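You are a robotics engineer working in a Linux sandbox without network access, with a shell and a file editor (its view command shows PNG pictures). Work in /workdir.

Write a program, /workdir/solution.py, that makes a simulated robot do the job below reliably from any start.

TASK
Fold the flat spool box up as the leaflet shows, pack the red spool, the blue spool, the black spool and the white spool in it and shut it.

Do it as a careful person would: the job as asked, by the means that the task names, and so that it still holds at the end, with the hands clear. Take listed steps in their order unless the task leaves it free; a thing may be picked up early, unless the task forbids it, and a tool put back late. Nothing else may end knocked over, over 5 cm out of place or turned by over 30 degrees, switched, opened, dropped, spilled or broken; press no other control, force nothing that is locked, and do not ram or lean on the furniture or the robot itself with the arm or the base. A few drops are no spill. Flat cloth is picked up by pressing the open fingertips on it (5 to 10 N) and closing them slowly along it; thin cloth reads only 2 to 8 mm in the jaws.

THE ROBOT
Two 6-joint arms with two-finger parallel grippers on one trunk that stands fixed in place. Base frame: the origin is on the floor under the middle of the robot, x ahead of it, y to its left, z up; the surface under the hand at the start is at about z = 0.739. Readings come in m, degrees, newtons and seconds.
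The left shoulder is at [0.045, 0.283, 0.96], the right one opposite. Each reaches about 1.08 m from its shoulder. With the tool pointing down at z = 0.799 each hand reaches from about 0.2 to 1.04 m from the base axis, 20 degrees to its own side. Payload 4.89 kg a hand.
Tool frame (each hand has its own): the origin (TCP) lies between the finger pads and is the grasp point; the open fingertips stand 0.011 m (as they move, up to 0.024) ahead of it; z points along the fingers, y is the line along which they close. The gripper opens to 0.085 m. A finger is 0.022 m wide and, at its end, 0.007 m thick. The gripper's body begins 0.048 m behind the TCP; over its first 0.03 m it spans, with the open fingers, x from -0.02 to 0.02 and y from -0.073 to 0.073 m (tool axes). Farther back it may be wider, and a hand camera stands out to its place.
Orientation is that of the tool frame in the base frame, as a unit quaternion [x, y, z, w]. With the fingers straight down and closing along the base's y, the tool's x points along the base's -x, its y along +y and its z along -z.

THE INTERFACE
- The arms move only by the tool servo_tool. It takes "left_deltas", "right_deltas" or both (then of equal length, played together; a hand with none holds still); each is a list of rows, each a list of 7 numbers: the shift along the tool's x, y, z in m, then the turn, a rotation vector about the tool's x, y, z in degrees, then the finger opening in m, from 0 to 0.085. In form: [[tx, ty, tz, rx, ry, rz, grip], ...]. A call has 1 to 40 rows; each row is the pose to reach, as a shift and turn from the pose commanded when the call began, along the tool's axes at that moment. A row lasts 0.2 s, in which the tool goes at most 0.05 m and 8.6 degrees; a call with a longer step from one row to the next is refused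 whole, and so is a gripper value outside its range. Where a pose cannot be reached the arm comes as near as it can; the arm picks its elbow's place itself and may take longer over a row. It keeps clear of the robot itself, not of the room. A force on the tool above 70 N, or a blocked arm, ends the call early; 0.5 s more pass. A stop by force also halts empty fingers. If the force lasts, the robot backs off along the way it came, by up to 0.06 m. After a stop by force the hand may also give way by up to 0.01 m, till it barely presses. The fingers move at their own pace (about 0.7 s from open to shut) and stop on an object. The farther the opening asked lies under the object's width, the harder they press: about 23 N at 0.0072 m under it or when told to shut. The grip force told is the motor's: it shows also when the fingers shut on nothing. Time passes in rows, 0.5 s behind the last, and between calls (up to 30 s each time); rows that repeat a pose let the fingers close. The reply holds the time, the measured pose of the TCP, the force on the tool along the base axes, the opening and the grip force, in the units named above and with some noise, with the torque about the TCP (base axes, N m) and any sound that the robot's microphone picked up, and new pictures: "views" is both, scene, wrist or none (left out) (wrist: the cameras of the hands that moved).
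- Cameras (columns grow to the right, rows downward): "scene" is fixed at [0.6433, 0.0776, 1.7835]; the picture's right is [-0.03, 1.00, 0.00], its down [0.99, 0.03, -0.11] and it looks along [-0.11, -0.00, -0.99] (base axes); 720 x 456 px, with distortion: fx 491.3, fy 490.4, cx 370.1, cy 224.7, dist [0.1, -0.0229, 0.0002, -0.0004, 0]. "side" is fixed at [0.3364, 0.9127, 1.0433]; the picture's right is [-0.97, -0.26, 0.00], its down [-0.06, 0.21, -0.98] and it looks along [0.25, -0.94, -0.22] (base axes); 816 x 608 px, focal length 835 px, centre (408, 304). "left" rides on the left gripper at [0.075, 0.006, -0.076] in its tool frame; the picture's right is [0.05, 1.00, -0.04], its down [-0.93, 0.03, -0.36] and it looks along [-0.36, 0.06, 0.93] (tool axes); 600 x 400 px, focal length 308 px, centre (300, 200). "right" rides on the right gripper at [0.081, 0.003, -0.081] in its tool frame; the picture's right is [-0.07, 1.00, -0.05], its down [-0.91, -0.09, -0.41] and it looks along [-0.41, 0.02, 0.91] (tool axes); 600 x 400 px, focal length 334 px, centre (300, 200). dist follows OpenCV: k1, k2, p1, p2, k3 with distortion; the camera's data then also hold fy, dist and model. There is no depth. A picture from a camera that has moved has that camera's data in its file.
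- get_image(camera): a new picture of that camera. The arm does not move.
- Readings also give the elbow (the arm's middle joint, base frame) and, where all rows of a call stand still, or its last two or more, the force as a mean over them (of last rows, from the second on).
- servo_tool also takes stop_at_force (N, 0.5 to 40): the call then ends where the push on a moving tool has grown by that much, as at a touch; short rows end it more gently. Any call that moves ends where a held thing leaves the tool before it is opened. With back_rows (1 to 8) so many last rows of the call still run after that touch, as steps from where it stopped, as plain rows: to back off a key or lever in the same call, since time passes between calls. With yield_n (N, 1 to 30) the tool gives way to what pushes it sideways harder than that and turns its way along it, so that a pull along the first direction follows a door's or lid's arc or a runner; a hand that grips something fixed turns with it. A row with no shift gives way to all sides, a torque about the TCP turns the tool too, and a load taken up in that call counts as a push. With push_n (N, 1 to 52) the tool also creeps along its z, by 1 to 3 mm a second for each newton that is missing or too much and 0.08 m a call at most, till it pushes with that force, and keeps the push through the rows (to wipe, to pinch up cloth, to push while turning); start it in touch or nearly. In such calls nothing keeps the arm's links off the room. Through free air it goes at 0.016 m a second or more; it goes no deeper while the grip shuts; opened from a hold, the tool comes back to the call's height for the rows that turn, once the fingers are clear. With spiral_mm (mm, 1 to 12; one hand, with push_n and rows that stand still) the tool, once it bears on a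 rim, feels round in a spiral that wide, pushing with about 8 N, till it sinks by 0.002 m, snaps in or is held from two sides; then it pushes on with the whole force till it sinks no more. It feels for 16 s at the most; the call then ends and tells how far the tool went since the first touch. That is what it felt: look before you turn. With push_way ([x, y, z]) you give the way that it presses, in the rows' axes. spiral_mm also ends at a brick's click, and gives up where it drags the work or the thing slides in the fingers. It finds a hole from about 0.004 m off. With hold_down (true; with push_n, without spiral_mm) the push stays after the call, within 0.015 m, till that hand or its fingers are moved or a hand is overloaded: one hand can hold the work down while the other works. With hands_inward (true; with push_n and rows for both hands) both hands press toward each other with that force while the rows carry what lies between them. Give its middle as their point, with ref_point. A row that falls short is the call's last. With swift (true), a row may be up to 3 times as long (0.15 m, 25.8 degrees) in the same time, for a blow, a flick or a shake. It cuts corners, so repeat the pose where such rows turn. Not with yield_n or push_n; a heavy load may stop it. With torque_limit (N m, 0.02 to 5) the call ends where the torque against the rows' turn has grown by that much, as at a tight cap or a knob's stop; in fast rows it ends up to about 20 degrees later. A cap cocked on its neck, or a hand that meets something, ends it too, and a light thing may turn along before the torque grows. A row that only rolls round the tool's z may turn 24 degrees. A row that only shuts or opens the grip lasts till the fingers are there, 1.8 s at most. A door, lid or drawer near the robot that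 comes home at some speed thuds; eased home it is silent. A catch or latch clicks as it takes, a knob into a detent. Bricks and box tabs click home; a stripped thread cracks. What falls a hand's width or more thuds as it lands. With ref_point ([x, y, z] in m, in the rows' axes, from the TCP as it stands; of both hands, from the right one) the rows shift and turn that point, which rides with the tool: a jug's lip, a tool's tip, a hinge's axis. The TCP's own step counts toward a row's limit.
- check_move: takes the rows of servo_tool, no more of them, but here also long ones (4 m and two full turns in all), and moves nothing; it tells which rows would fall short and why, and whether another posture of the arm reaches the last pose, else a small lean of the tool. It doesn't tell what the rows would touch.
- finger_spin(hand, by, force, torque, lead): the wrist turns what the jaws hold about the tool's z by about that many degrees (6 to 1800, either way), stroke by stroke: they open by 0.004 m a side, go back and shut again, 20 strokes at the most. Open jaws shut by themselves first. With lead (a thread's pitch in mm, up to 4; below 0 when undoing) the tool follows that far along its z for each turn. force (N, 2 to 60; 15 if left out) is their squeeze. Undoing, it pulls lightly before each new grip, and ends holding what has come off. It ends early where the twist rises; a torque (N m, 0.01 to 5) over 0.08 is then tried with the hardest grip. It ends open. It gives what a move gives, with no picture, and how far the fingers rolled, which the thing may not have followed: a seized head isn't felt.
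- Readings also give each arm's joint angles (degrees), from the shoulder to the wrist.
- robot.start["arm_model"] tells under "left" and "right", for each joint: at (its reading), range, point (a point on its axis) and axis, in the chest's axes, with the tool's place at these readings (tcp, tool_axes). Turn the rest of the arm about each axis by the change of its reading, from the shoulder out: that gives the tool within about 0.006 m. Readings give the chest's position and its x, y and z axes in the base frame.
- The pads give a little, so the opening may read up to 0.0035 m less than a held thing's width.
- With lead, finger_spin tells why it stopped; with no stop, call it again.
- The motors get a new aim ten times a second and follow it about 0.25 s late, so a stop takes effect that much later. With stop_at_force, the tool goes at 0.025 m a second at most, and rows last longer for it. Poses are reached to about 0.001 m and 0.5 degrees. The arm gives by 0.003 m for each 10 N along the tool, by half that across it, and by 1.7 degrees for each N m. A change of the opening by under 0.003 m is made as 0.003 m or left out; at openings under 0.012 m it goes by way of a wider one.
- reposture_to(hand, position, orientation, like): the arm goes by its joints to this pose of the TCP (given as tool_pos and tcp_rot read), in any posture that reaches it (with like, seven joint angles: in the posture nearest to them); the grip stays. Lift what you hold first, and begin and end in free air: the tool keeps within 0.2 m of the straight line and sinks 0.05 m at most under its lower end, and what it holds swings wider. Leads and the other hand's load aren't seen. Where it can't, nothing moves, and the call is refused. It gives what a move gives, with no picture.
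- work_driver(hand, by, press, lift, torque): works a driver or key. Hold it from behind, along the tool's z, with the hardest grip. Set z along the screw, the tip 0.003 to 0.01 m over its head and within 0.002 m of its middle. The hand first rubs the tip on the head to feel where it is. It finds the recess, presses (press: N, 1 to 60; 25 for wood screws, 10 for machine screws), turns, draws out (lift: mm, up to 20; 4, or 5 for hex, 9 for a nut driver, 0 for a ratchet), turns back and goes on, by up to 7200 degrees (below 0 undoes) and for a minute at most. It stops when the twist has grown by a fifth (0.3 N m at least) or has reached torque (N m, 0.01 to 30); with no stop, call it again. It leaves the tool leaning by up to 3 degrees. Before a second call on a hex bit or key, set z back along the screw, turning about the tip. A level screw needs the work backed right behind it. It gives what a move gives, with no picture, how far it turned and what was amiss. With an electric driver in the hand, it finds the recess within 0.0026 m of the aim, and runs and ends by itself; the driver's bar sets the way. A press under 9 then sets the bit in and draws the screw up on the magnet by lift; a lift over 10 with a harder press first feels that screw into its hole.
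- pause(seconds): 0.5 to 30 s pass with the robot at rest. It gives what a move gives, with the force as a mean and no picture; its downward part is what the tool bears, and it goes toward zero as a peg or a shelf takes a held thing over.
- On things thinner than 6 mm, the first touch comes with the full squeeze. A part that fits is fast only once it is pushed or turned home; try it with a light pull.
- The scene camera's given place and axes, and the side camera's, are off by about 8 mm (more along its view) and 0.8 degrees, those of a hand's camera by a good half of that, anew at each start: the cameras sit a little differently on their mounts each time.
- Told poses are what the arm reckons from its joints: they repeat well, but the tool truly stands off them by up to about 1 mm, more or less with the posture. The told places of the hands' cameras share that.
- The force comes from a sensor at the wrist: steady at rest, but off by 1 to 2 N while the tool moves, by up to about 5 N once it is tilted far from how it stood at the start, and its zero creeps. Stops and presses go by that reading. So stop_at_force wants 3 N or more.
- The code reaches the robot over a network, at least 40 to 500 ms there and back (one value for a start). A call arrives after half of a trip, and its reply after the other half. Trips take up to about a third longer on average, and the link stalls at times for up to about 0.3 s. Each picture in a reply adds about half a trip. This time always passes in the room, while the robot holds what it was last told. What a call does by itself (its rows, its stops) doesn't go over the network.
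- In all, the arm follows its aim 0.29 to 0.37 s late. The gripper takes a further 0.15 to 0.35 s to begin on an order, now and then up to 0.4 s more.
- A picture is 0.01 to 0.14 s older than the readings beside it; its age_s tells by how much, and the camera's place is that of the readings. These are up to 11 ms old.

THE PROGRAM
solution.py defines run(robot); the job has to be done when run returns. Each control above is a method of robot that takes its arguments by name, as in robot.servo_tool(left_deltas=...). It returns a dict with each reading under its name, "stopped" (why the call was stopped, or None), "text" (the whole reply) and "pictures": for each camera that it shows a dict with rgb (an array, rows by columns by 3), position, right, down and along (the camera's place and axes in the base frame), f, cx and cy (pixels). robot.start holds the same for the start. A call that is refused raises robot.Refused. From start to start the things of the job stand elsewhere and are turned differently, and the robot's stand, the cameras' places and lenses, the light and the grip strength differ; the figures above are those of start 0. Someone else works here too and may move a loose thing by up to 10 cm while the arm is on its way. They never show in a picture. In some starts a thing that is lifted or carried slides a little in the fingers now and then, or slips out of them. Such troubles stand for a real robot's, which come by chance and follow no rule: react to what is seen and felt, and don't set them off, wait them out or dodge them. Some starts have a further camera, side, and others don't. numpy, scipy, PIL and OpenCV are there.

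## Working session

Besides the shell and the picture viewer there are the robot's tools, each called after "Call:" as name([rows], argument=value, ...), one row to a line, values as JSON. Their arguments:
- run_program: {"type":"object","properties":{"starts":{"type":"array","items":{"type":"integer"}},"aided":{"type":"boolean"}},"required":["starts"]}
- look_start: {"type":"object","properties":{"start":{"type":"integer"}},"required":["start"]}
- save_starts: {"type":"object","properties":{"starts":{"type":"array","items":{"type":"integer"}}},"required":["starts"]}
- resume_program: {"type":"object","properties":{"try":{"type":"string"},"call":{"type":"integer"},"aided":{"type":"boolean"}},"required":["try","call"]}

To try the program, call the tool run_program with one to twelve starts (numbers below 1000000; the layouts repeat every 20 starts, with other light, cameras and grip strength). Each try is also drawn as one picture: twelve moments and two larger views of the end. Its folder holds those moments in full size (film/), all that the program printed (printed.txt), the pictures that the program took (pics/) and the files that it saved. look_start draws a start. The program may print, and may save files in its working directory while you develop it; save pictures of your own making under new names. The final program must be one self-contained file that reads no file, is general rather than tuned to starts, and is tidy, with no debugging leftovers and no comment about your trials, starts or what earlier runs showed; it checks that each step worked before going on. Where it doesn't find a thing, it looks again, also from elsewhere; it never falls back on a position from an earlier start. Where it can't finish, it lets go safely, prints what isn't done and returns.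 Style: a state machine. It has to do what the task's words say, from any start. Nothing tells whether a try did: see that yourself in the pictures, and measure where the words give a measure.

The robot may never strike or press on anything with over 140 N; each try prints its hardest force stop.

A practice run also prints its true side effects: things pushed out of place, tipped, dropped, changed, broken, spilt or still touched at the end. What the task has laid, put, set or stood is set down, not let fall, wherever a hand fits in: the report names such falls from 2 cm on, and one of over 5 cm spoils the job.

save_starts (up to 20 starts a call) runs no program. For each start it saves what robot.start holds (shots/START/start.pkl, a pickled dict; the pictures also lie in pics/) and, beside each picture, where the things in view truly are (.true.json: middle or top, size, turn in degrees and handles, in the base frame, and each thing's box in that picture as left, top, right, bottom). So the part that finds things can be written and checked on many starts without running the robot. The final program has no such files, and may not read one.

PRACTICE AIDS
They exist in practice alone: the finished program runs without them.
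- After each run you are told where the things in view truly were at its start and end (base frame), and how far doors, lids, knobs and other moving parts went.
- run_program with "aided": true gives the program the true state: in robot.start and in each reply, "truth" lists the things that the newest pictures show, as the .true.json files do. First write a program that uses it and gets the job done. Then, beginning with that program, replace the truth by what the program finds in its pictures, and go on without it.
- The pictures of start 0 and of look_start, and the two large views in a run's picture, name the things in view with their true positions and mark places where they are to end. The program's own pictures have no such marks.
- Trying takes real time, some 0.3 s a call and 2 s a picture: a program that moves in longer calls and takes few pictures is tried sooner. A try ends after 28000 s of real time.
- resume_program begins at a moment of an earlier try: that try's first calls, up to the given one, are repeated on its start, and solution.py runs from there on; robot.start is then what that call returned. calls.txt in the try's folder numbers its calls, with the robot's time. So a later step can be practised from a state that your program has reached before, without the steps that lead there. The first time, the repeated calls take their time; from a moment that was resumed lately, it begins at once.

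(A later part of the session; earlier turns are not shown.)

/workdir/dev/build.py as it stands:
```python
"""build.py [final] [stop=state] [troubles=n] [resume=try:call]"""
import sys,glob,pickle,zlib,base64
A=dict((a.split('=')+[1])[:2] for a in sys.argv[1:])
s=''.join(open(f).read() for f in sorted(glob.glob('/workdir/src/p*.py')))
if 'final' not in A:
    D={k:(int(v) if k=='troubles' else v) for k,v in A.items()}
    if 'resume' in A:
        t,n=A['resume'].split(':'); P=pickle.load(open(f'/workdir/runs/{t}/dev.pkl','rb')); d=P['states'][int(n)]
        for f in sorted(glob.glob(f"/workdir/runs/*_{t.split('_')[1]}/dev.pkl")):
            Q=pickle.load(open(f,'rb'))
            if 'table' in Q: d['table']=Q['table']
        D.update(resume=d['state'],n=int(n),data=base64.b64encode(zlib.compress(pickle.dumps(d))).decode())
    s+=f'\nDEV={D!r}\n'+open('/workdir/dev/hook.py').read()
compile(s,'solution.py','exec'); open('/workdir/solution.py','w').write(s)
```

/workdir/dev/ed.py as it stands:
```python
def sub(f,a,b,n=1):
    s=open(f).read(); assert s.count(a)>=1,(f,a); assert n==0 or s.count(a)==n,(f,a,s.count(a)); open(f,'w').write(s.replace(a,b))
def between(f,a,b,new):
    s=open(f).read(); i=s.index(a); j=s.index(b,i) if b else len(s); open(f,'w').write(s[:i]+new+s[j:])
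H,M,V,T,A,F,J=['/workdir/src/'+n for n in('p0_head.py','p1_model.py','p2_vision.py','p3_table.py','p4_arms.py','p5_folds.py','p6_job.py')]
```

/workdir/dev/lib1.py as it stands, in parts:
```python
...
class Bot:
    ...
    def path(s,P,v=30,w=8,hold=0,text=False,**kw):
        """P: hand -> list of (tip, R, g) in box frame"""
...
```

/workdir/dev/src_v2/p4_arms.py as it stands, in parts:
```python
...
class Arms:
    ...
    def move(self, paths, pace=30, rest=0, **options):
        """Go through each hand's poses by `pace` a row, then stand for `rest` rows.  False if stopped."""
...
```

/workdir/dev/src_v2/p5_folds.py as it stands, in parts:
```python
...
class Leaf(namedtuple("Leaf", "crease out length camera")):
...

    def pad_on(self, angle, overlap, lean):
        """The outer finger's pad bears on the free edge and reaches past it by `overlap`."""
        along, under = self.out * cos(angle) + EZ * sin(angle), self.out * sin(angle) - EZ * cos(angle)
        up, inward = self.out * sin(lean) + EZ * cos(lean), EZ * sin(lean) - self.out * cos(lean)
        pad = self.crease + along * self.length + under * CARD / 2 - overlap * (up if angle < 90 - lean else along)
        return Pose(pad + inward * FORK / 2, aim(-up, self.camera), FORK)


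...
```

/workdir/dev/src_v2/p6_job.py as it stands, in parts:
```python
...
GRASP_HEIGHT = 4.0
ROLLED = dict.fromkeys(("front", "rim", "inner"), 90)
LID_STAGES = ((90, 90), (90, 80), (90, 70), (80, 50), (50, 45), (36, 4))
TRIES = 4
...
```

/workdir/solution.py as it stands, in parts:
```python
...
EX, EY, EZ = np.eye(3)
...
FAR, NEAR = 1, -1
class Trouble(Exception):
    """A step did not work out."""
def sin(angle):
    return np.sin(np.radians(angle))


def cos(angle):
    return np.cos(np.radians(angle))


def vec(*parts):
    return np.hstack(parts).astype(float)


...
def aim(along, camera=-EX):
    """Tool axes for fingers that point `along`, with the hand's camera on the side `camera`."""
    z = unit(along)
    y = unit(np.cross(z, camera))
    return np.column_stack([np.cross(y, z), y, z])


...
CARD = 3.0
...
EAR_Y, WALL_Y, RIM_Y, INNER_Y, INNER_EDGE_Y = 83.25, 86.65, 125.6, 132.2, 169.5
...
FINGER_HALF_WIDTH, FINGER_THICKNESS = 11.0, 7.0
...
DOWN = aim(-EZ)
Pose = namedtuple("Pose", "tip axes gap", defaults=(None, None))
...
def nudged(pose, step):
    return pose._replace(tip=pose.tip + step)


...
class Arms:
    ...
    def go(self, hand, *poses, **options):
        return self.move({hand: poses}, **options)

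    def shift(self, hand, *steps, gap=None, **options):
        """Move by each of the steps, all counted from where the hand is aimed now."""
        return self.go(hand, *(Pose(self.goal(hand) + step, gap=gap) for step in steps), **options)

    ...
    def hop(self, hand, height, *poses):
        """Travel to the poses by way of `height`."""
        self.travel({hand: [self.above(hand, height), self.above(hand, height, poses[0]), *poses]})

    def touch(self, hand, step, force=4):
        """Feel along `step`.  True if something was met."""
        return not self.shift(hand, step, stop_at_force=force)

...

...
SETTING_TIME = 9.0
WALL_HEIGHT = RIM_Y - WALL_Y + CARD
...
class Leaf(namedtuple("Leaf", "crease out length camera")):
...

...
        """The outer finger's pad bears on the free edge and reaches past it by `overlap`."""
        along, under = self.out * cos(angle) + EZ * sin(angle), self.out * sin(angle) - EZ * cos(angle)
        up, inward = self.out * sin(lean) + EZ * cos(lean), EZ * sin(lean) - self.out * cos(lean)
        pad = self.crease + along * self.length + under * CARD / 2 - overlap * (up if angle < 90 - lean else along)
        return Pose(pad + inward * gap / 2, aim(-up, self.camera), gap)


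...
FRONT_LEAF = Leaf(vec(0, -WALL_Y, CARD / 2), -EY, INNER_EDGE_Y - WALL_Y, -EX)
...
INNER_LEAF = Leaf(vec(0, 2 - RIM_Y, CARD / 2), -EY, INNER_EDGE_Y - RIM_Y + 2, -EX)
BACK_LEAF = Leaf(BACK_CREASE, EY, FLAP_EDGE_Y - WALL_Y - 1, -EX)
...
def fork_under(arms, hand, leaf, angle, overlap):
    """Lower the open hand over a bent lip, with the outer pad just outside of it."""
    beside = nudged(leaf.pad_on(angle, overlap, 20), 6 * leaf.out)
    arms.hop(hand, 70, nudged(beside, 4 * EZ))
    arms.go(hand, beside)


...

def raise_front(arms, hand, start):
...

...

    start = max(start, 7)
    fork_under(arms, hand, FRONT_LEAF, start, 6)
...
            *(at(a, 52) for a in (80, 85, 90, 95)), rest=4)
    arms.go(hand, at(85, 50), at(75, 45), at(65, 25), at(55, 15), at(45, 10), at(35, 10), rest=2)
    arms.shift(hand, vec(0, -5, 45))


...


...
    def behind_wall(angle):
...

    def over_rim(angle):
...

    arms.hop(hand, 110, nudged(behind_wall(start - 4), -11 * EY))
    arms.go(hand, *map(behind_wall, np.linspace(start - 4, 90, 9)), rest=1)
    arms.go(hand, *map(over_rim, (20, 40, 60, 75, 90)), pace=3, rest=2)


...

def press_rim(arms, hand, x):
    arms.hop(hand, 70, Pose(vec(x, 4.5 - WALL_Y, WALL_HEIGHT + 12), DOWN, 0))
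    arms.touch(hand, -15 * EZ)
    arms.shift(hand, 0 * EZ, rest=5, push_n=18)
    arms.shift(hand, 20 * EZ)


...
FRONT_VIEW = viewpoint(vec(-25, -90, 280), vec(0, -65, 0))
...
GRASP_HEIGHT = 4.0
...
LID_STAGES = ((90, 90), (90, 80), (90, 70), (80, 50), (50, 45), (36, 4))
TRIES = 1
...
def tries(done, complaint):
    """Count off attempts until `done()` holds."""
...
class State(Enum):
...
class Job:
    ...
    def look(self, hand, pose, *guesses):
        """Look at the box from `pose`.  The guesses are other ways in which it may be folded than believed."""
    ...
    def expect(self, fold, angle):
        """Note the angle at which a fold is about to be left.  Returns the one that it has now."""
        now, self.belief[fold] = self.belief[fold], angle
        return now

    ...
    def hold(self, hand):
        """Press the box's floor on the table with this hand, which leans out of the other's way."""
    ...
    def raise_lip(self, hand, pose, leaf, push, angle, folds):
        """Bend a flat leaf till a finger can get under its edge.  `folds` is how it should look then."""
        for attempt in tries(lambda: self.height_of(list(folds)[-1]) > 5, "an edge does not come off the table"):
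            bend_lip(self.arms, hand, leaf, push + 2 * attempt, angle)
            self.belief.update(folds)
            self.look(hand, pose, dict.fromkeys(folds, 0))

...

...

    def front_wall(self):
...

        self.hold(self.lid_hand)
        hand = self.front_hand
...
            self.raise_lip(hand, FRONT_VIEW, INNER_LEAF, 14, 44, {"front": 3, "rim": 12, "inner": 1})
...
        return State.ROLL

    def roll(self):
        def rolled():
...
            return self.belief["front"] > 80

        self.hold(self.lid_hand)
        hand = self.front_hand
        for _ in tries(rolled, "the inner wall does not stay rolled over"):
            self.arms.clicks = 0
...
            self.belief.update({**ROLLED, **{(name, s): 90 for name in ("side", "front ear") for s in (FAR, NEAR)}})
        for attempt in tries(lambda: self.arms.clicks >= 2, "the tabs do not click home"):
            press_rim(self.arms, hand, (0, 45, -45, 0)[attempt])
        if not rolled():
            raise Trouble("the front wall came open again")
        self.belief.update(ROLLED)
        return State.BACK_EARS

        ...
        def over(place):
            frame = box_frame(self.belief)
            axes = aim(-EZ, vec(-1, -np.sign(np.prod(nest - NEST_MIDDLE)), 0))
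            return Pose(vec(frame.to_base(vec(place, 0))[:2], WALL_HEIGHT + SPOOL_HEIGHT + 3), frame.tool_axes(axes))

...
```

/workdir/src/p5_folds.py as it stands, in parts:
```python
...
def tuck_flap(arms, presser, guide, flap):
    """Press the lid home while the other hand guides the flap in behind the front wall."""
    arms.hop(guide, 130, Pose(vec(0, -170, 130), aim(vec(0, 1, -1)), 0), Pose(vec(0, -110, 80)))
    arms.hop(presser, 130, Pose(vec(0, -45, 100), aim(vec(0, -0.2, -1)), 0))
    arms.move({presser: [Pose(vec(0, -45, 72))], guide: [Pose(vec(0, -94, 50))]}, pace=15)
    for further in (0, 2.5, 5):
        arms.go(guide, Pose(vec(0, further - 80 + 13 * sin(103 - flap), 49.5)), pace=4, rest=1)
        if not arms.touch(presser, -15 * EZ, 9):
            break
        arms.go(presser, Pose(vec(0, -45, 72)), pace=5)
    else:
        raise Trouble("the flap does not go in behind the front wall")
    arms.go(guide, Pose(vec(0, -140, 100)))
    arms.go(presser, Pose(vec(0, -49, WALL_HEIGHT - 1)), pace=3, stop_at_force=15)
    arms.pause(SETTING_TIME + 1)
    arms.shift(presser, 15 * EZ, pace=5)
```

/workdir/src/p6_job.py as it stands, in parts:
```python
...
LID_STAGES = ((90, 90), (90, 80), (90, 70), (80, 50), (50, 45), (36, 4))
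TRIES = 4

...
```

Call:
resume_program(try="036_start11", call=170, aided=true)

```text
start 11: the program ran to its end; ended at 507 s after 46 calls; force stops 0; side effects: reel box is still touched; picture: runs/039_start11/film.png
truly, at the start (base frame, m): flat spool box middle [0.61, 0.093, 0.745], turned 6.0 degrees; red spool middle [0.812, 0.125, 0.757], turned -21.0 degrees; flat spool box inside top [0.61, 0.094, 0.747], turned 6.0 degrees; blue spool middle [0.754, -0.163, 0.757], turned 177.0 degrees; black spool middle [0.829, 0.429, 0.757], turned 22.0 degrees; white spool middle [0.815, 0.254, 0.757], turned -63.0 degrees; flat spool box lid flap middle [0.576, 0.395, 0.745], turned to 0.0 degrees (shut 90.0, open 0.0); flat spool box left front ear middle [0.522, -0.025, 0.745], turned to 0.0 degrees (shut 90.0, open 0.0); flat spool box inner wall middle [0.627, -0.058, 0.745], turned to 0.0 degrees (shut 90.0, open 0.0); flat spool box wall top middle [0.625, -0.036, 0.745], turned to 0.0 degrees (shut 90.0, open 0.0); flat spool box lid middle [0.587, 0.299, 0.745], turned to 0.0 degrees (shut 90.0, open 0.0); flat spool box right lid wing middle [0.678, 0.312, 0.745], turned to 0.0 degrees (shut 90.0, open 0.0); flat spool box front wall middle [0.622, -0.013, 0.745], turned to -0.0 degrees (shut 90.0, open 0.0); flat spool box left lid wing middle [0.496, 0.291, 0.745], turned to 0.0 degrees (shut 90.0, open 0.0); flat spool box left side middle [0.51, 0.081, 0.745], turned to 0.0 degrees (shut 90.0, open 0.0); flat spool box right front ear middle [0.723, -0.003, 0.745], turned to 0.0 degrees (shut 90.0, open 0.0)
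truly, at the end (base frame, m): flat spool box middle [0.653, -0.07, 0.745], turned 0.0 degrees; red spool middle [0.567, -0.288, 0.757], turned -21.0 degrees; flat spool box inside top [0.653, -0.069, 0.747], turned 0.0 degrees; blue spool middle [0.859, -0.184, 0.757], turned 177.0 degrees; black spool middle [0.752, -0.312, 0.757], turned 21.0 degrees; white spool middle [0.832, -0.272, 0.757], turned -63.0 degrees; flat spool box back wall middle [0.654, 0.036, 0.745], turned to 0.0 degrees (shut 90.0, open 0.0); flat spool box right back ear middle [0.738, 0.035, 0.765], turned to -5.9 degrees (shut 90.0, open 0.0); flat spool box left back ear middle [0.566, 0.035, 0.765], turned to -14.2 degrees (shut 90.0, open 0.0); flat spool box right side middle [0.736, -0.07, 0.765], turned to 88.4 degrees (shut 90.0, open 0.0); flat spool box left side middle [0.572, -0.07, 0.765], turned to 88.7 degrees (shut 90.0, open 0.0); flat spool box wall top middle [0.653, -0.154, 0.785], turned to 80.7 degrees (shut 90.0, open 0.0); flat spool box lid middle [0.654, 0.137, 0.745], turned to -0.0 degrees (shut 90.0, open 0.0); flat spool box inner wall middle [0.653, -0.15, 0.766], turned to 98.1 degrees (shut 90.0, open 0.0); flat spool box front wall middle [0.653, -0.157, 0.765], turned to 89.3 degrees (shut 90.0, open 0.0); flat spool box right front ear middle [0.711, -0.154, 0.765], turned to 89.5 degrees (shut 90.0, open 0.0)
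truly, parts that move: flat spool box lid flap turns from 90 (shut) to 0 (open) degrees: 0 at the start, 0 to 0 on the way, 0 at the end; flat spool box left front ear turns from 90 (shut) to 0 (open) degrees: 0 at the start, 0 to 101.2 on the way, 89.5 at the end; flat spool box inner wall turns from 90 (shut) to 0 (open) degrees: 0 at the start, 0 to 100.2 on the way, 98.1 at the end; flat spool box wall top turns from 90 (shut) to 0 (open) degrees: 0 at the start, 0 to 97.6 on the way, 80.7 at the end; flat spool box lid turns from 90 (shut) to 0 (open) degrees: 0 at the start, 0 to 0 on the way, -0 at the end; flat spool box right lid wing turns from 90 (shut) to 0 (open) degrees: 0 at the start, 0 to 0 on the way, 0 at the end; flat spool box front wall turns from 90 (shut) to 0 (open) degrees: -0 at the start, -0 to 91.4 on the way, 89.3 at the end; flat spool box left lid wing turns from 90 (shut) to 0 (open) degrees: 0 at the start, 0 to 0 on the way, 0 at the end
....................................................................................................................................................................................................................................................................................................................................................................................................................................................................................................................................................................................................................................................................................................................................................................................................................................................................................................................................................................................................................................................................................................................................................................................................................................................................................................................................................................................................................................................................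...............................................................................................................................................................................................................................................................................................................................................................................................................................................................................................................................................................................................................................................................................................................................................................................................................................................................................................................................................................................................................................................................................................................................
```

```bash
cd /workdir && grep -v '^\.\.\.' $(ls -d runs/* | tail -1)/printed.txt | tail -n +5 | cut -c1-160
```

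```text
176 r[ -0.2 -75.6 44.8] F[-0.8 0.1 6.5] g34.9 > 91.4 69.5 15.6 101.2 102.1  
178 r[ -0.3 -73.5 28.4] F[0.1 0.8 6. ] g35.8 > 90.8 76.4 46.3 95.2 95.2  
180 r[ -0.4 -74. 22.5] F[ 1.1 -0.4 4.2] g28.2 > 90.7 89.6 42.4 92.6 93.6  
182 r[ -0.1 -75.6 19.7] F[-0.5 -3.1 6.4] g25.0 > 90.7 94.1 47.2 92.2 93.3  
184 r[ 0. -77.1 15.9] F[ 1.5 -1.3 6.3] g22.1 > 90.7 97.6 53.4 90.9 91.7  
186 r[ -0.4 -73.6 13.6] F[-1.6 -1.6 2.4] g30.1 > 89.1 95.5 46.1 90.6 91.0  
188 r[ 0.1 -73.5 5.4] F[ 2.5 -0.6 -1.4] g29.4 > 89.5 96.8 50.2 90.1 90.6 STOP 
190 r[ 0.2 -75.1 4.8] F[-1.4 -1.7 3. ] g26.2 > 89.5 97.2 55.8 89.5 89.5  
192 r[ 0.2 -76.1 4.6] F[0.2 1.9 2.1] g25.0 > 88.7 96.5 59.9 89.5 89.5  
194 r[ 0.1 -76.6 4.6] F[0.4 2.1 2.1] g24.0 > 88.8 93.2 64.6 89.4 89.4  
196 r[ 0.3 -78.1 4.8] F[-1.6 -2.1 1.1] g20.8 > 88.9 83.6 79.1 89.4 89.5  
198 r[ 0.3 -79.7 4.8] F[-0.6 -2. -0.2] g17.6 > 89.2 76.2 91.3 89.5 89.5  
200 r[ 0.4 -82.5 5.5] F[-0.9 -5.9 -2.7] g10.2 > 89.9 78.7 100.1 89.5 89.5  
202 r[ 0.2 -83.5 5.4] F[ 0.6 1.5 -5.3] g9.3 > 89.8 80.6 100.0 89.5 89.5  CLICKCLICK
204 r[ 0.3 -83.6 5.4] F[-2.9 -1.1 1.1] g9.3 > 90.0 80.6 100.0 89.5 89.5  
206 r[ 1.5 -83.6 2.6] F[-7.4 -2. 25.8] g9.3 > 90.1 80.7 100.0 89.6 89.6  
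208 r[ 1.1 -83.7 3. ] F[ 0.5 0.6 -0.2] g20.5 > 89.3 80.7 98.1 89.5 89.5  
210 r[ -0.5 -83.2 50.6] F[ 0.2 0.3 -0.7] g20.5 > 89.3 80.7 98.1 89.5 89.5  
213 look sup[309, 193, 190, 'c0.76'] err[-1.4 0.4 -0. ] at[654.8 -70.7 -0.2] front=90/89 rim=90/81 inner=90/98 side+=90/88 frontE+=90/90 side-=89/89 frontE-=90
214 look sup[310, 194, 192, 'c0.76'] err[-1.5 0.4 -0. ] at[655. -70.7 -0.2]
end 214 505.5
```

```bash
cd /workdir
python3 - <<'E'
exec(open('dev/ed.py').read())
sub(F,'''INNER_LEAF = ''','''FRONT_WALL_LEAF = FRONT_LEAF._replace(length=RIM_Y - WALL_Y)
INNER_LEAF = ''')
sub(F,'''    def pad_on(self, angle, overlap, lean):''','''    def pad_on(self, angle, overlap, lean, gap=FORK):''')
sub(F,'''Pose(pad + inward * FORK / 2, aim(-up, self.camera), FORK)''','''Pose(pad + inward * gap / 2, aim(-up, self.camera), gap)''')
sub(F,"FORK = 40.0\n","FORK, ROLLING_FORK, WIDE_FORK = 40.0, 34.0, 55.0\n")
between(F,"def raise_front(","def press_rim(",'''def raise_front(arms, hand, start):
    """Swing front wall, rim and inner wall up as one.  The pad leans well out, lest they buckle."""
    def at(angle, overlap, lean=20):
        return FRONT_LEAF.pad_on(angle, overlap, lean)

    def lifting(angle):
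        pose = at(angle, np.interp(angle, (50, 70), (6, 20)), np.interp(angle, (7, 22, 50, 70), (20, 40, 35, 20)))
        return nudged(pose, EY * np.interp(angle, (7, 20, 45, 70), (1, 2.5, 3.5, 5)))

    start = max(start, 7)
    fork_under(arms, hand, FRONT_LEAF, start, 6)
    arms.go(hand, *map(lifting, np.linspace(start, 70, 13)), at(72, 35), at(76, 50),
            *(at(a, 52) for a in (80, 85, 90, 95)), rest=4)
    arms.go(hand, at(85, 50), at(75, 45), at(65, 25), at(55, 15), at(45, 10), at(35, 10), rest=2)
    arms.shift(hand, vec(0, -5, 45))


def inner_pad_at(y, z):
    return Pose(vec(0, y - ROLLING_FORK / 2, z), DOWN, ROLLING_FORK)


def tip_inner_wall(arms, hand, start):
    """Stand the straight front wall up and tip its upper part inward over the ears."""
    def behind_wall(angle):
        return inner_pad_at(-WALL_Y - FRONT_LEAF.length * cos(angle) - 13, FRONT_LEAF.length * sin(angle) - 12.5)

    def over_rim(angle):
        lever = INNER_Y - RIM_Y + 28
        return inner_pad_at(-WALL_Y + lever * sin(angle) - CARD / 2 * cos(angle) - FINGER_THICKNESS,
                            WALL_HEIGHT - CARD / 2 + lever * cos(angle) + CARD / 2 * sin(angle))

    arms.hop(hand, 110, nudged(behind_wall(start - 4), -11 * EY))
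    arms.go(hand, *map(behind_wall, np.linspace(start - 4, 90, 9)), rest=1)
    arms.go(hand, *map(over_rim, (20, 40, 60, 75, 90)), pace=3, rest=2)


def stand_bent_wall(arms, hand, start):
    """Stand the front wall up by its top crease, where its upper part is bent inward already."""
    def at(angle, gap=WIDE_FORK):
        overlap, lean = np.interp(angle, (30, 50), (3, 7)), np.interp(angle, (10, 30), (20, 40))
        return nudged(FRONT_WALL_LEAF.pad_on(angle, overlap, lean, gap), 3 * EY * (angle < 45))

    start = 10 if start < 25 else start - 10
    outside = nudged(at(start), -22 * EY)
    arms.hop(hand, 110, nudged(outside, 50 * EZ))
    if arms.touch(hand, -47 * EZ):
        raise Trouble("the fingers do not get round the front wall")
    arms.go(hand, outside, *map(at, np.linspace(start, 90, 14)), pace=5, rest=1)
    arms.go(hand, at(90, ROLLING_FORK), pace=4, rest=2)
    arms.go(hand, FRONT_WALL_LEAF.pad_on(88, 7, 0, ROLLING_FORK), pace=3)


def roll_inner_wall(arms, hand):
    """Roll the inner wall down over the ears and pinch its tabs into the slots."""
    def pinch(width, z, gap):
        arms.go(hand, Pose(vec(0, (width - CARD) / 2 - WALL_Y, z), gap=gap), pace=2, rest=2)

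    # A fingertip that strokes down the inner wall folds the rim right over.
    arms.go(hand, inner_pad_at(-58, 26), pace=3, rest=2)
    for width, z in ((28, 21), (25, 17), (22, 13.5), (30, 13.5), (30, 4)):
        pinch(width, z, width - 1.5)
    # A pinch at its lower edge eases the tabs over the floor.
    for gap in (25, 22, 19, 16, 13, 9, 3):
        width = max(arms.gap(hand) - 3, INNER_Y - RIM_Y + CARD)
        pinch(width, np.interp(width, (14, 22), (7, 4)), gap)
    arms.shift(hand, -3 * EZ, pace=1, rest=4)
    arms.shift(hand, 0 * EZ, gap=arms.gap(hand) + 11, rest=2)
    arms.shift(hand, 60 * EZ, pace=15)


''')
sub(J,'''ROLLED = dict.fromkeys(("front", "rim", "inner"), 90)
''','''RAISED, BUCKLED, SPRUNG, ROLLED = (dict(zip(("front", "rim", "inner"), angles))
                                   for angles in ((46, 14, 1), (9, 68, 1), (52, 55, 40), (90, 90, 90)))
''')
between(J,"    def front_wall(self):","        for attempt in tries(lambda: self.arms.clicks",'''    def front_is_bent(self):
        return self.belief["rim"] + self.belief["inner"] > 45

    def front_wall(self):
        def raised():
            self.look(hand, FRONT_VIEW, *(({"front": 25}, {"front": 3}, BUCKLED) if self.belief["front"] else ()))
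            return self.belief["front"] > 30 or self.front_is_bent()

        self.hold(self.lid_hand)
        hand = self.front_hand
        for _ in tries(raised, "the front wall does not come up"):
            self.raise_lip(hand, FRONT_VIEW, INNER_LEAF, 14, 44, {"front": 3, "rim": 12, "inner": 1})
            raise_front(self.arms, hand, self.expect("front", RAISED["front"]))
        return State.ROLL

    def roll(self):
        def rolled():
            self.look(hand, FRONT_VIEW, RAISED, BUCKLED, SPRUNG)
            return self.belief["front"] > 80

        self.hold(self.lid_hand)
        hand = self.front_hand
        for _ in tries(rolled, "the inner wall does not stay rolled over"):
            self.arms.clicks = 0
            stand_up = stand_bent_wall if self.front_is_bent() else tip_inner_wall
            stand_up(self.arms, hand, self.belief["front"])
            roll_inner_wall(self.arms, hand)
            self.belief.update({**ROLLED, **{(name, s): 90 for name in ("side", "front ear") for s in (FAR, NEAR)}})
''')
E
python3 dev/build.py resume=036_start11:170 trace=stand_bent_wall,pinch,roll_inner_wall,press_rim stop=back_ears && sed -i 's/^TRIES = 4/TRIES = 1/' solution.py
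```

```text
(no output)
```

Call:
resume_program(try="037_start11", call=203, aided=true)

```text
start 11: the program ran to its end; ended at 555 s after 47 calls; force stops 0; side effects: reel box is still touched; picture: runs/040_start11/film.png
truly, at the start (base frame, m): flat spool box middle [0.61, 0.093, 0.745], turned 6.0 degrees; red spool middle [0.812, 0.125, 0.757], turned -21.0 degrees; flat spool box inside top [0.61, 0.094, 0.747], turned 6.0 degrees; blue spool middle [0.754, -0.163, 0.757], turned 177.0 degrees; black spool middle [0.829, 0.429, 0.757], turned 22.0 degrees; white spool middle [0.815, 0.254, 0.757], turned -63.0 degrees; flat spool box lid flap middle [0.576, 0.395, 0.745], turned to 0.0 degrees (shut 90.0, open 0.0); flat spool box left front ear middle [0.522, -0.025, 0.745], turned to 0.0 degrees (shut 90.0, open 0.0); flat spool box inner wall middle [0.627, -0.058, 0.745], turned to 0.0 degrees (shut 90.0, open 0.0); flat spool box wall top middle [0.625, -0.036, 0.745], turned to 0.0 degrees (shut 90.0, open 0.0); flat spool box lid middle [0.587, 0.299, 0.745], turned to 0.0 degrees (shut 90.0, open 0.0); flat spool box right lid wing middle [0.678, 0.312, 0.745], turned to 0.0 degrees (shut 90.0, open 0.0); flat spool box front wall middle [0.622, -0.013, 0.745], turned to -0.0 degrees (shut 90.0, open 0.0); flat spool box left lid wing middle [0.496, 0.291, 0.745], turned to 0.0 degrees (shut 90.0, open 0.0); flat spool box left side middle [0.51, 0.081, 0.745], turned to 0.0 degrees (shut 90.0, open 0.0); flat spool box right front ear middle [0.723, -0.003, 0.745], turned to 0.0 degrees (shut 90.0, open 0.0)
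truly, at the end (base frame, m): flat spool box middle [0.653, -0.07, 0.745], turned 0.0 degrees; red spool middle [0.567, -0.288, 0.757], turned -21.0 degrees; flat spool box inside top [0.653, -0.069, 0.747], turned 0.0 degrees; blue spool middle [0.859, -0.184, 0.757], turned 177.0 degrees; black spool middle [0.752, -0.312, 0.757], turned 21.0 degrees; white spool middle [0.832, -0.272, 0.757], turned -63.0 degrees; flat spool box back wall middle [0.654, 0.036, 0.745], turned to 0.0 degrees (shut 90.0, open 0.0); flat spool box right back ear middle [0.739, 0.035, 0.764], turned to -5.9 degrees (shut 90.0, open 0.0); flat spool box left back ear middle [0.566, 0.035, 0.764], turned to -14.2 degrees (shut 90.0, open 0.0); flat spool box right side middle [0.737, -0.07, 0.765], turned to 84.6 degrees (shut 90.0, open 0.0); flat spool box left side middle [0.571, -0.07, 0.765], turned to 87.1 degrees (shut 90.0, open 0.0); flat spool box inner wall middle [0.653, -0.163, 0.79], turned to 70.8 degrees (shut 90.0, open 0.0); flat spool box lid middle [0.654, 0.137, 0.745], turned to -0.0 degrees (shut 90.0, open 0.0); flat spool box wall top middle [0.653, -0.181, 0.78], turned to 35.7 degrees (shut 90.0, open 0.0); flat spool box right front ear middle [0.712, -0.155, 0.767], turned to 85.5 degrees (shut 90.0, open 0.0); flat spool box front wall middle [0.653, -0.169, 0.761], turned to 52.2 degrees (shut 90.0, open 0.0)
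truly, parts that move: flat spool box lid flap turns from 90 (shut) to 0 (open) degrees: 0 at the start, 0 to 0 on the way, 0 at the end; flat spool box left front ear turns from 90 (shut) to 0 (open) degrees: 0 at the start, 0 to 100.8 on the way, 84.7 at the end; flat spool box inner wall turns from 90 (shut) to 0 (open) degrees: 0 at the start, 0 to 120.2 on the way, 70.8 at the end; flat spool box wall top turns from 90 (shut) to 0 (open) degrees: 0 at the start, 0 to 67.6 on the way, 35.7 at the end; flat spool box lid turns from 90 (shut) to 0 (open) degrees: 0 at the start, 0 to 0 on the way, -0 at the end; flat spool box right lid wing turns from 90 (shut) to 0 (open) degrees: 0 at the start, 0 to 0 on the way, 0 at the end; flat spool box front wall turns from 90 (shut) to 0 (open) degrees: -0 at the start, -0 to 91.4 on the way, 52.2 at the end; flat spool box left lid wing turns from 90 (shut) to 0 (open) degrees: 0 at the start, 0 to 0 on the way, 0 at the end
....................................................................................................................................................................................................................................................................................................................................................................................................................................................................................................................................................................................................................................................................................................................................................................................................................................................................................................................................................................................................................................................................................................................................................................................................................................................................................................................................................................................................................................................................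...............................................................................................................................................................................................................................................................................................................................................................................................................................................................................................................................................................................................................................................................................................................................................................................................................................................................................................................................................................................................................................................................................................................................
```

```bash
cd /workdir && grep -v '^\.\.\.' $(ls -d runs/* | tail -1)/printed.txt | cut -c1-160; python3 dev/build.py resume=036_start22:143 trace=stand_bent_wall,pinch,roll_inner_wall,press_rim stop=back_ears && sed -i 's/^TRIES = 4/TRIES = 1/' solution.py
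```

```text
== roll call 170 t 0
171 look sup[198, 198, 187, 318, 'c0.82'] err[-0.8 -1.1 0. ] at[654.2 -69.2 -0.2] front=48/52 rim=55/36 inner=45/70 side+=86/85 frontE+=86/86 backE+=-15/-6 side
172 r[ -0. -112.4 89.8] F[ 0.3 -0.1 0.3] g55.0 > 52.2 35.7 69.9 84.7 85.5  
174 r[ 0.1 -112.3 43.1] F[0.6 0.1 0.4] g55.0 > 52.2 35.7 69.9 84.7 85.5  
176 r[ 0. -68.1 51.2] F[ 1.6 -3.7 -1.1] g56.0 > 87.8 35.7 69.9 89.2 89.2  
178 r[ 0.3 -75.8 44.7] F[ 1. -2. 1.] g34.6 > 88.6 35.5 69.9 89.3 89.3  
180 r[ -0.4 -72.9 33.2] F[-0.2 -2. -1. ] g34.6 > 88.5 39.2 76.3 89.3 89.4  
182 r[ 0.3 -75.1 26.6] F[-1. -0.1 1.2] g34.6 > 85.1 43.2 85.7 88.9 88.7  
184 r[ 0.7 -75.9 22.9] F[-0.6 -3.7 4.8] g25.6 > 90.7 46.0 93.4 91.0 93.1  
186 r[ 0.8 -76.9 19.1] F[ 1.5 -2.9 5. ] g24.0 > 90.7 47.4 99.1 91.1 92.6  
188 r[ 0.6 -78. 16. ] F[ 1.1 -3.2 5.6] g21.8 > 90.7 49.9 103.7 91.4 92.1  
190 r[ 0. -74.4 13.6] F[-0.4 -2.9 1.1] g29.4 > 89.5 47.9 95.9 89.5 90.6  
192 r[ 0.8 -74.1 5.5] F[ 0.3 -4.1 3.4] g30.1 > 89.7 46.4 95.8 89.7 91.0  
194 r[ 0.5 -75.9 4.7] F[ 3.7 -4.3 1. ] g26.9 > 89.2 45.3 103.2 89.4 90.2  
196 r[ 0.5 -77.3 4.6] F[ 0.7 -3.8 1.4] g23.7 > 89.6 46.3 107.9 89.5 90.2  
198 r[ 0.4 -78.7 4.6] F[ 1. -3.3 1.4] g20.8 > 89.5 47.0 112.2 89.5 89.8  
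200 r[ 0.3 -80.1 4.9] F[ 1.6 -3.8 -2.1] g17.6 > 89.7 48.4 116.2 89.5 89.5  
202 r[ -0.4 -81.5 6.3] F[ 0.4 -0.2 -0.5] g14.7 > 90.1 51.4 118.5 89.6 89.6 STOP 
204 r[ -0.6 -83.4 6.5] F[-0.9 -2.1 -1.1] g11.2 > 90.5 56.2 119.9 89.9 89.9  
206 r[ -0.2 -84.4 6.5] F[-0.5 -1.4 -0.8] g9.3 > 90.7 59.1 120.1 89.9 89.9  
208 r[ -0.2 -84.4 6.5] F[-2.5 -1.8 5. ] g9.3 > 90.6 59.7 119.6 90.0 90.0  
210 r[ -0.6 -83.9 6.6] F[0.3 2.8 1.2] g20.8 > 89.3 58.0 110.9 89.4 89.4  
212 r[ 0.2 -83.5 64. ] F[ 0.2 0.9 -0.5] g20.5 > 52.2 35.7 70.8 84.7 85.5  
215 look sup[191, 205, 194, 324, 'c0.82'] err[-0.6 -0.9 0. ] at[654. -69.4 -0.2] rim=58/36 inner=43/71 frontE+=90/86 frontE-=90
TROUBLE 215 the inner wall does not stay rolled over
end 215 553.8
```

Call:
resume_program(try="036_start22", call=143, aided=true)

```text
start 22: the program ran to its end; ended at 411 s after 48 calls; force stops 0; side effects: reel box is still touched; picture: runs/041_start22/film.png
truly, at the start (base frame, m): flat spool box middle [0.637, 0.029, 0.749], turned 168.0 degrees; red spool middle [0.757, -0.225, 0.76], turned 15.0 degrees; flat spool box inside top [0.637, 0.027, 0.75], turned 168.0 degrees; blue spool middle [0.772, -0.398, 0.76], turned -24.0 degrees; black spool middle [0.494, 0.359, 0.76], turned -44.0 degrees; white spool middle [0.647, 0.305, 0.76], turned 11.0 degrees; flat spool box lid middle [0.595, -0.174, 0.749], turned to 0.0 degrees (shut 90.0, open 0.0); flat spool box left lid wing middle [0.685, -0.195, 0.749], turned to 0.0 degrees (shut 90.0, open 0.0); flat spool box lid flap middle [0.576, -0.269, 0.749], turned to 0.0 degrees (shut 90.0, open 0.0); flat spool box back wall middle [0.616, -0.075, 0.749], turned to -0.0 degrees (shut 90.0, open 0.0); flat spool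 box right lid wing middle [0.505, -0.158, 0.749], turned to 0.0 degrees (shut 90.0, open 0.0); flat spool box left back ear middle [0.715, -0.095, 0.749], turned to 0.0 degrees (shut 90.0, open 0.0); flat spool box right back ear middle [0.517, -0.054, 0.749], turned to 0.0 degrees (shut 90.0, open 0.0); flat spool box right front ear middle [0.56, 0.155, 0.749], turned to 0.0 degrees (shut 90.0, open 0.0); flat spool box left side middle [0.736, 0.008, 0.749], turned to 0.0 degrees (shut 90.0, open 0.0); flat spool box right side middle [0.538, 0.05, 0.749], turned to 0.0 degrees (shut 90.0, open 0.0)
truly, at the end (base frame, m): flat spool box middle [0.622, 0.07, 0.749], turned -180.0 degrees; red spool middle [0.506, 0.27, 0.76], turned 1.0 degrees; flat spool box inside top [0.623, 0.068, 0.75], turned -180.0 degrees; blue spool middle [0.808, 0.301, 0.76], turned -23.0 degrees; black spool middle [0.494, 0.359, 0.76], turned -44.0 degrees; white spool middle [0.717, 0.304, 0.76], turned 11.0 degrees; flat spool box back wall middle [0.623, -0.037, 0.749], turned to 0.0 degrees (shut 90.0, open 0.0); flat spool box left back ear middle [0.71, -0.035, 0.768], turned to -11.0 degrees (shut 90.0, open 0.0); flat spool box right back ear middle [0.534, -0.035, 0.768], turned to -21.3 degrees (shut 90.0, open 0.0); flat spool box left side middle [0.705, 0.07, 0.769], turned to 88.5 degrees (shut 90.0, open 0.0); flat spool box right side middle [0.541, 0.069, 0.769], turned to 90.2 degrees (shut 90.0, open 0.0); flat spool box wall top middle [0.622, 0.153, 0.788], turned to 83.7 degrees (shut 90.0, open 0.0); flat spool box lid middle [0.624, -0.138, 0.749], turned to -0.0 degrees (shut 90.0, open 0.0); flat spool box inner wall middle [0.622, 0.149, 0.769], turned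 to 95.2 degrees (shut 90.0, open 0.0); flat spool box front wall middle [0.622, 0.157, 0.769], turned to 89.3 degrees (shut 90.0, open 0.0); flat spool box left front ear middle [0.68, 0.154, 0.769], turned to 89.5 degrees (shut 90.0, open 0.0)
truly, parts that move: flat spool box lid turns from 90 (shut) to 0 (open) degrees: 0 at the start, 0 to 0 on the way, -0 at the end; flat spool box left lid wing turns from 90 (shut) to 0 (open) degrees: 0 at the start, 0 to 0 on the way, 0 at the end; flat spool box lid flap turns from 90 (shut) to 0 (open) degrees: 0 at the start, 0 to 0 on the way, 0 at the end; flat spool box back wall turns from 90 (shut) to 0 (open) degrees: -0 at the start, -0 to -0 on the way, 0 at the end; flat spool box right lid wing turns from 90 (shut) to 0 (open) degrees: 0 at the start, 0 to 0 on the way, 0 at the end; flat spool box left back ear turns from 90 (shut) to 0 (open) degrees: 0 at the start, -25.2 to 0 on the way, -11 at the end; flat spool box right back ear turns from 90 (shut) to 0 (open) degrees: 0 at the start, -43.6 to 0 on the way, -21.3 at the end; flat spool box right front ear turns from 90 (shut) to 0 (open) degrees: 0 at the start, -43.6 to 142.2 on the way, 89.5 at the end
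................................................................................................................................................................................................................................................................................................................................................................................................................................................................................................................................................................................................................................................................................................................................................................................................................................................................................................................................................................................................................................................................................................................................................................................................................................................................................................................................................................................................................................................................................................................................................................................................................................................................................................................................................................................................................................................................................................................................................................................................................................................................................................................................................................................................................................................................................................................................................................................................................................................................................................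...................................................................................................
```

```bash
cd /workdir && grep -v '^\.\.\.' $(ls -d runs/* | tail -1)/printed.txt | cut -c1-160
```

```text
== roll call 143 t 0
144 look sup[366, 378, 398, 252, 'c0.84'] err[-1. -0.6 0. ] at[623.8 69.3 180.2] front=10 rim=76/69 inner=-4/1 side+=83/82 frontE+=84/85 backE+=-10/-11 side-=85
145 l[ -0.9 -117.1 62.9] F[-0.4 -0.8 -0.2] g55.0 > 12.4 68.9 1.4 85.2 84.2  
147 l[ -0.9 -117.3 16.7] F[-0.2 -0.9 0.1] g55.0 > 12.4 68.9 1.4 85.2 84.2  
149 l[ 0.5 -68.3 52.4] F[ 1. -5.7 1.8] g55.7 > 86.2 67.8 1.4 94.6 90.9  
151 l[ 0.6 -75.6 45.5] F[ 0.9 -3.7 1. ] g33.9 > 88.9 64.4 1.4 97.8 94.1  
153 l[ 0.4 -72.6 35.2] F[ 1.3 -1.4 3.4] g33.6 > 90.0 97.0 7.0 97.7 90.8  
155 l[ 0.5 -74.3 29.9] F[-0.4 1.3 6.4] g33.9 > 90.0 97.7 17.1 96.0 89.5  
157 l[ 0.8 -74.5 23.8] F[-0.7 -3.2 5.1] g27.5 > 90.6 98.8 31.9 93.1 90.0  
159 l[ 0.7 -76.1 22.2] F[-2.2 -2.8 10.2] g25.0 > 90.7 99.1 39.2 91.6 90.0  
161 l[ 0.8 -77.7 18.5] F[-0.9 -4. 10.1] g21.8 > 90.6 99.1 49.8 90.5 90.0  
163 l[ 0.8 -74. 15.5] F[-0.3 -4.4 4.3] g29.1 > 90.6 98.3 41.9 90.0 90.0  
165 l[ 1.1 -73.8 7.1] F[ 0.9 -4.1 6.9] g29.4 > 90.6 98.7 48.5 90.0 90.0  
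167 l[ 1. -75.4 5.3] F[ 0.5 -2.7 2.3] g26.9 > 90.3 98.6 53.7 89.7 89.7  
169 l[ 1.1 -76.4 5.2] F[ 1.8 -0.8 1.7] g25.3 > 89.2 97.7 57.5 89.5 89.5  
171 l[ 1. -77. 5.2] F[ 3.4 -1.5 2. ] g23.7 > 88.5 93.5 64.6 89.4 89.5  
173 l[ 0.9 -78.9 5.3] F[ 1.8 -4.4 3. ] g20.5 > 88.7 83.7 79.3 89.4 89.5  
175 l[ 0.9 -80. 5.3] F[ 2.5 -5.3 0. ] g17.6 > 89.1 76.3 91.3 89.5 89.5  
177 l[ 0.2 -83.5 5.5] F[ 2.7 -6.1 -2.2] g10.2 > 90.0 81.6 97.2 89.5 89.5  CLICKCLICK
179 l[ 0.2 -84. 5.4] F[ 3.1 -3.5 -2.8] g9.3 > 89.9 83.6 97.1 89.5 89.5  
181 l[ 0.2 -84. 5.4] F[-2.1 -1.6 4. ] g9.3 > 89.8 83.6 97.1 89.5 89.5  
183 l[ 0.3 -83.9 5.4] F[-0.8 0.1 -0.2] g20.5 > 89.3 83.7 95.2 89.5 89.5  
185 l[ -0.2 -83.2 64.6] F[-0.8 0.1 -0.6] g20.5 > 89.3 83.7 95.2 89.5 89.5  
188 look sup[310, 201, 201, 219, 'c0.76'] err[-0.8 0.6 -0.1] at[623.2 70.3 180.4] front=91/89 rim=90/84 inner=90/95 side+=89/88 frontE+=90/90 side-=91/90 frontE
189 look sup[315, 200, 200, 223, 'c0.77'] err[-0.7 0.7 -0.1] at[623.1 70.3 180.4]
end 189 409.3
```

```bash
cd /workdir
python3 - <<'E'
exec(open('dev/ed.py').read())
sub(F,"aim(vec(0, -0.2, -1)), 0))\n    arms.move({presser","aim(vec(0, -0.33, -1)), 0))\n    arms.move({presser")
E
python3 dev/build.py troubles=3
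```

```text
(no output)
```

Call:
run_program(starts=[22,25,28,31,13,14,15,18], aided=true)

```text
start 22: the program ran to its end; ended at 822 s after 339 calls; force stops 0; side effects: none; picture: runs/042_start22/film.png
truly, at the start (base frame, m): flat spool box middle [0.637, 0.029, 0.749], turned 168.0 degrees; red spool middle [0.757, -0.225, 0.76], turned 15.0 degrees; flat spool box inside top [0.637, 0.027, 0.75], turned 168.0 degrees; blue spool middle [0.772, -0.398, 0.76], turned -24.0 degrees; black spool middle [0.494, 0.359, 0.76], turned -44.0 degrees; white spool middle [0.647, 0.305, 0.76], turned 11.0 degrees; flat spool box lid middle [0.595, -0.174, 0.749], turned to 0.0 degrees (shut 90.0, open 0.0); flat spool box left lid wing middle [0.685, -0.195, 0.749], turned to 0.0 degrees (shut 90.0, open 0.0); flat spool box lid flap middle [0.576, -0.269, 0.749], turned to 0.0 degrees (shut 90.0, open 0.0); flat spool box back wall middle [0.616, -0.075, 0.749], turned to -0.0 degrees (shut 90.0, open 0.0); flat spool box right lid wing middle [0.505, -0.158, 0.749], turned to 0.0 degrees (shut 90.0, open 0.0); flat spool box left back ear middle [0.715, -0.095, 0.749], turned to 0.0 degrees (shut 90.0, open 0.0); flat spool box right back ear middle [0.517, -0.054, 0.749], turned to 0.0 degrees (shut 90.0, open 0.0); flat spool box right front ear middle [0.56, 0.155, 0.749], turned to 0.0 degrees (shut 90.0, open 0.0); flat spool box left side middle [0.736, 0.008, 0.749], turned to 0.0 degrees (shut 90.0, open 0.0); flat spool box right side middle [0.538, 0.05, 0.749], turned to 0.0 degrees (shut 90.0, open 0.0)
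truly, at the end (base frame, m): flat spool box middle [0.625, 0.069, 0.749], turned -179.0 degrees; flat spool box inside top [0.625, 0.068, 0.75], turned -179.0 degrees; white spool middle [0.659, 0.102, 0.763], turned 56.0 degrees
truly, parts that move: flat spool box lid turns from 90 (shut) to 0 (open) degrees: 0 at the start, -0.7 to 90.4 on the way, 90.4 at the end; flat spool box left lid wing turns from 90 (shut) to 0 (open) degrees: 0 at the start, 0 to 99.3 on the way, 86.9 at the end; flat spool box lid flap turns from 90 (shut) to 0 (open) degrees: 0 at the start, 0 to 150.9 on the way, 90 at the end; flat spool box back wall turns from 90 (shut) to 0 (open) degrees: -0 at the start, -0.4 to 90.6 on the way, 90.6 at the end; flat spool box right lid wing turns from 90 (shut) to 0 (open) degrees: 0 at the start, 0 to 99.8 on the way, 87.2 at the end; flat spool box left back ear turns from 90 (shut) to 0 (open) degrees: 0 at the start, -24.7 to 144.2 on the way, 90 at the end; flat spool box right back ear turns from 90 (shut) to 0 (open) degrees: 0 at the start, -48.3 to 145.9 on the way, 90 at the end; flat spool box right front ear turns from 90 (shut) to 0 (open) degrees: 0 at the start, -48.3 to 142.4 on the way, 89.5 at the end
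................................................................................................................................................................................................................................................................................................................................................................................................................................................................................................................................................................................................................................................................................................................................................................................................................................................................................................................................................................................................................................................................................................................................................................................................................................................................................................................................................................................................................................................................................................................................................................................................................................................................................................................................................................................................................................................................................................................................................................................................................................................................................................................................................................................................................................................................................................................................................................................................................................................................................................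...................................................................................................

start 25: the program ran to its end; ended at 814 s after 352 calls; force stops 0; side effects: none; picture: runs/042_start25/film.png
truly, at the start (base frame, m): flat spool box middle [0.621, 0.051, 0.744], turned 52.0 degrees; red spool middle [0.614, -0.256, 0.754], turned -16.0 degrees; flat spool box inside top [0.619, 0.052, 0.745], turned 52.0 degrees; blue spool middle [0.558, 0.622, 0.754], turned 150.0 degrees; black spool middle [0.706, -0.259, 0.754], turned -30.0 degrees; white spool middle [0.499, 0.484, 0.754], turned 103.0 degrees; flat spool box left side middle [0.559, -0.029, 0.744], turned to 0.0 degrees (shut 90.0, open 0.0); flat spool box left front ear middle [0.644, -0.094, 0.744], turned to 0.0 degrees (shut 90.0, open 0.0); flat spool box left back ear middle [0.476, 0.036, 0.744], turned to 0.0 degrees (shut 90.0, open 0.0); flat spool box right lid wing middle [0.511, 0.252, 0.744], turned to 0.0 degrees (shut 90.0, open 0.0); flat spool box front wall middle [0.705, -0.014, 0.744], turned to -0.0 degrees (shut 90.0, open 0.0); flat spool box wall top middle [0.723, -0.028, 0.744], turned to 0.0 degrees (shut 90.0, open 0.0); flat spool box inner wall middle [0.741, -0.041, 0.744], turned to 0.0 degrees (shut 90.0, open 0.0); flat spool box back wall middle [0.537, 0.116, 0.744], turned to -0.0 degrees (shut 90.0, open 0.0); flat spool box right back ear middle [0.599, 0.196, 0.744], turned to 0.0 degrees (shut 90.0, open 0.0); flat spool box lid flap middle [0.38, 0.237, 0.744], turned to 0.0 degrees (shut 90.0, open 0.0)
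truly, at the end (base frame, m): flat spool box inside top [0.628, -0.067, 0.745], turned -1.0 degrees
truly, parts that move: flat spool box left side turns from 90 (shut) to 0 (open) degrees: 0 at the start, 0 to 150.2 on the way, 90 at the end; flat spool box left front ear turns from 90 (shut) to 0 (open) degrees: 0 at the start, -44.1 to 141.2 on the way, 89.5 at the end; flat spool box left back ear turns from 90 (shut) to 0 (open) degrees: 0 at the start, -44.1 to 144.1 on the way, 90.1 at the end; flat spool box right lid wing turns from 90 (shut) to 0 (open) degrees: 0 at the start, 0 to 99.7 on the way, 86.9 at the end; flat spool box front wall turns from 90 (shut) to 0 (open) degrees: -0 at the start, -0 to 91 on the way, 89.3 at the end; flat spool box wall top turns from 90 (shut) to 0 (open) degrees: 0 at the start, 0 to 98.5 on the way, 81.7 at the end; flat spool box inner wall turns from 90 (shut) to 0 (open) degrees: 0 at the start, 0 to 99.1 on the way, 97.1 at the end; flat spool box back wall turns from 90 (shut) to 0 (open) degrees: -0 at the start, -0.1 to 90.6 on the way, 90.6 at the end
....................................................................................................................................................................................................................................................................................................................................................................................................................................................................................................................................................................................................................................................................................................................................................................................................................................................................................................................................................................................................................................................................................................................................................................................................................................................................................................................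...............................................................................................................................................................................................................................................................................................................................................................................................................................................................................................................................................................................................................................................................................................................................................................................................................................................................................................................................................................................................................................................................................................................................................................................................................................................................................

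start 28: the program ran to its end; ended at 804 s after 332 calls; force stops 0; side effects: none; picture: runs/042_start28/film.png
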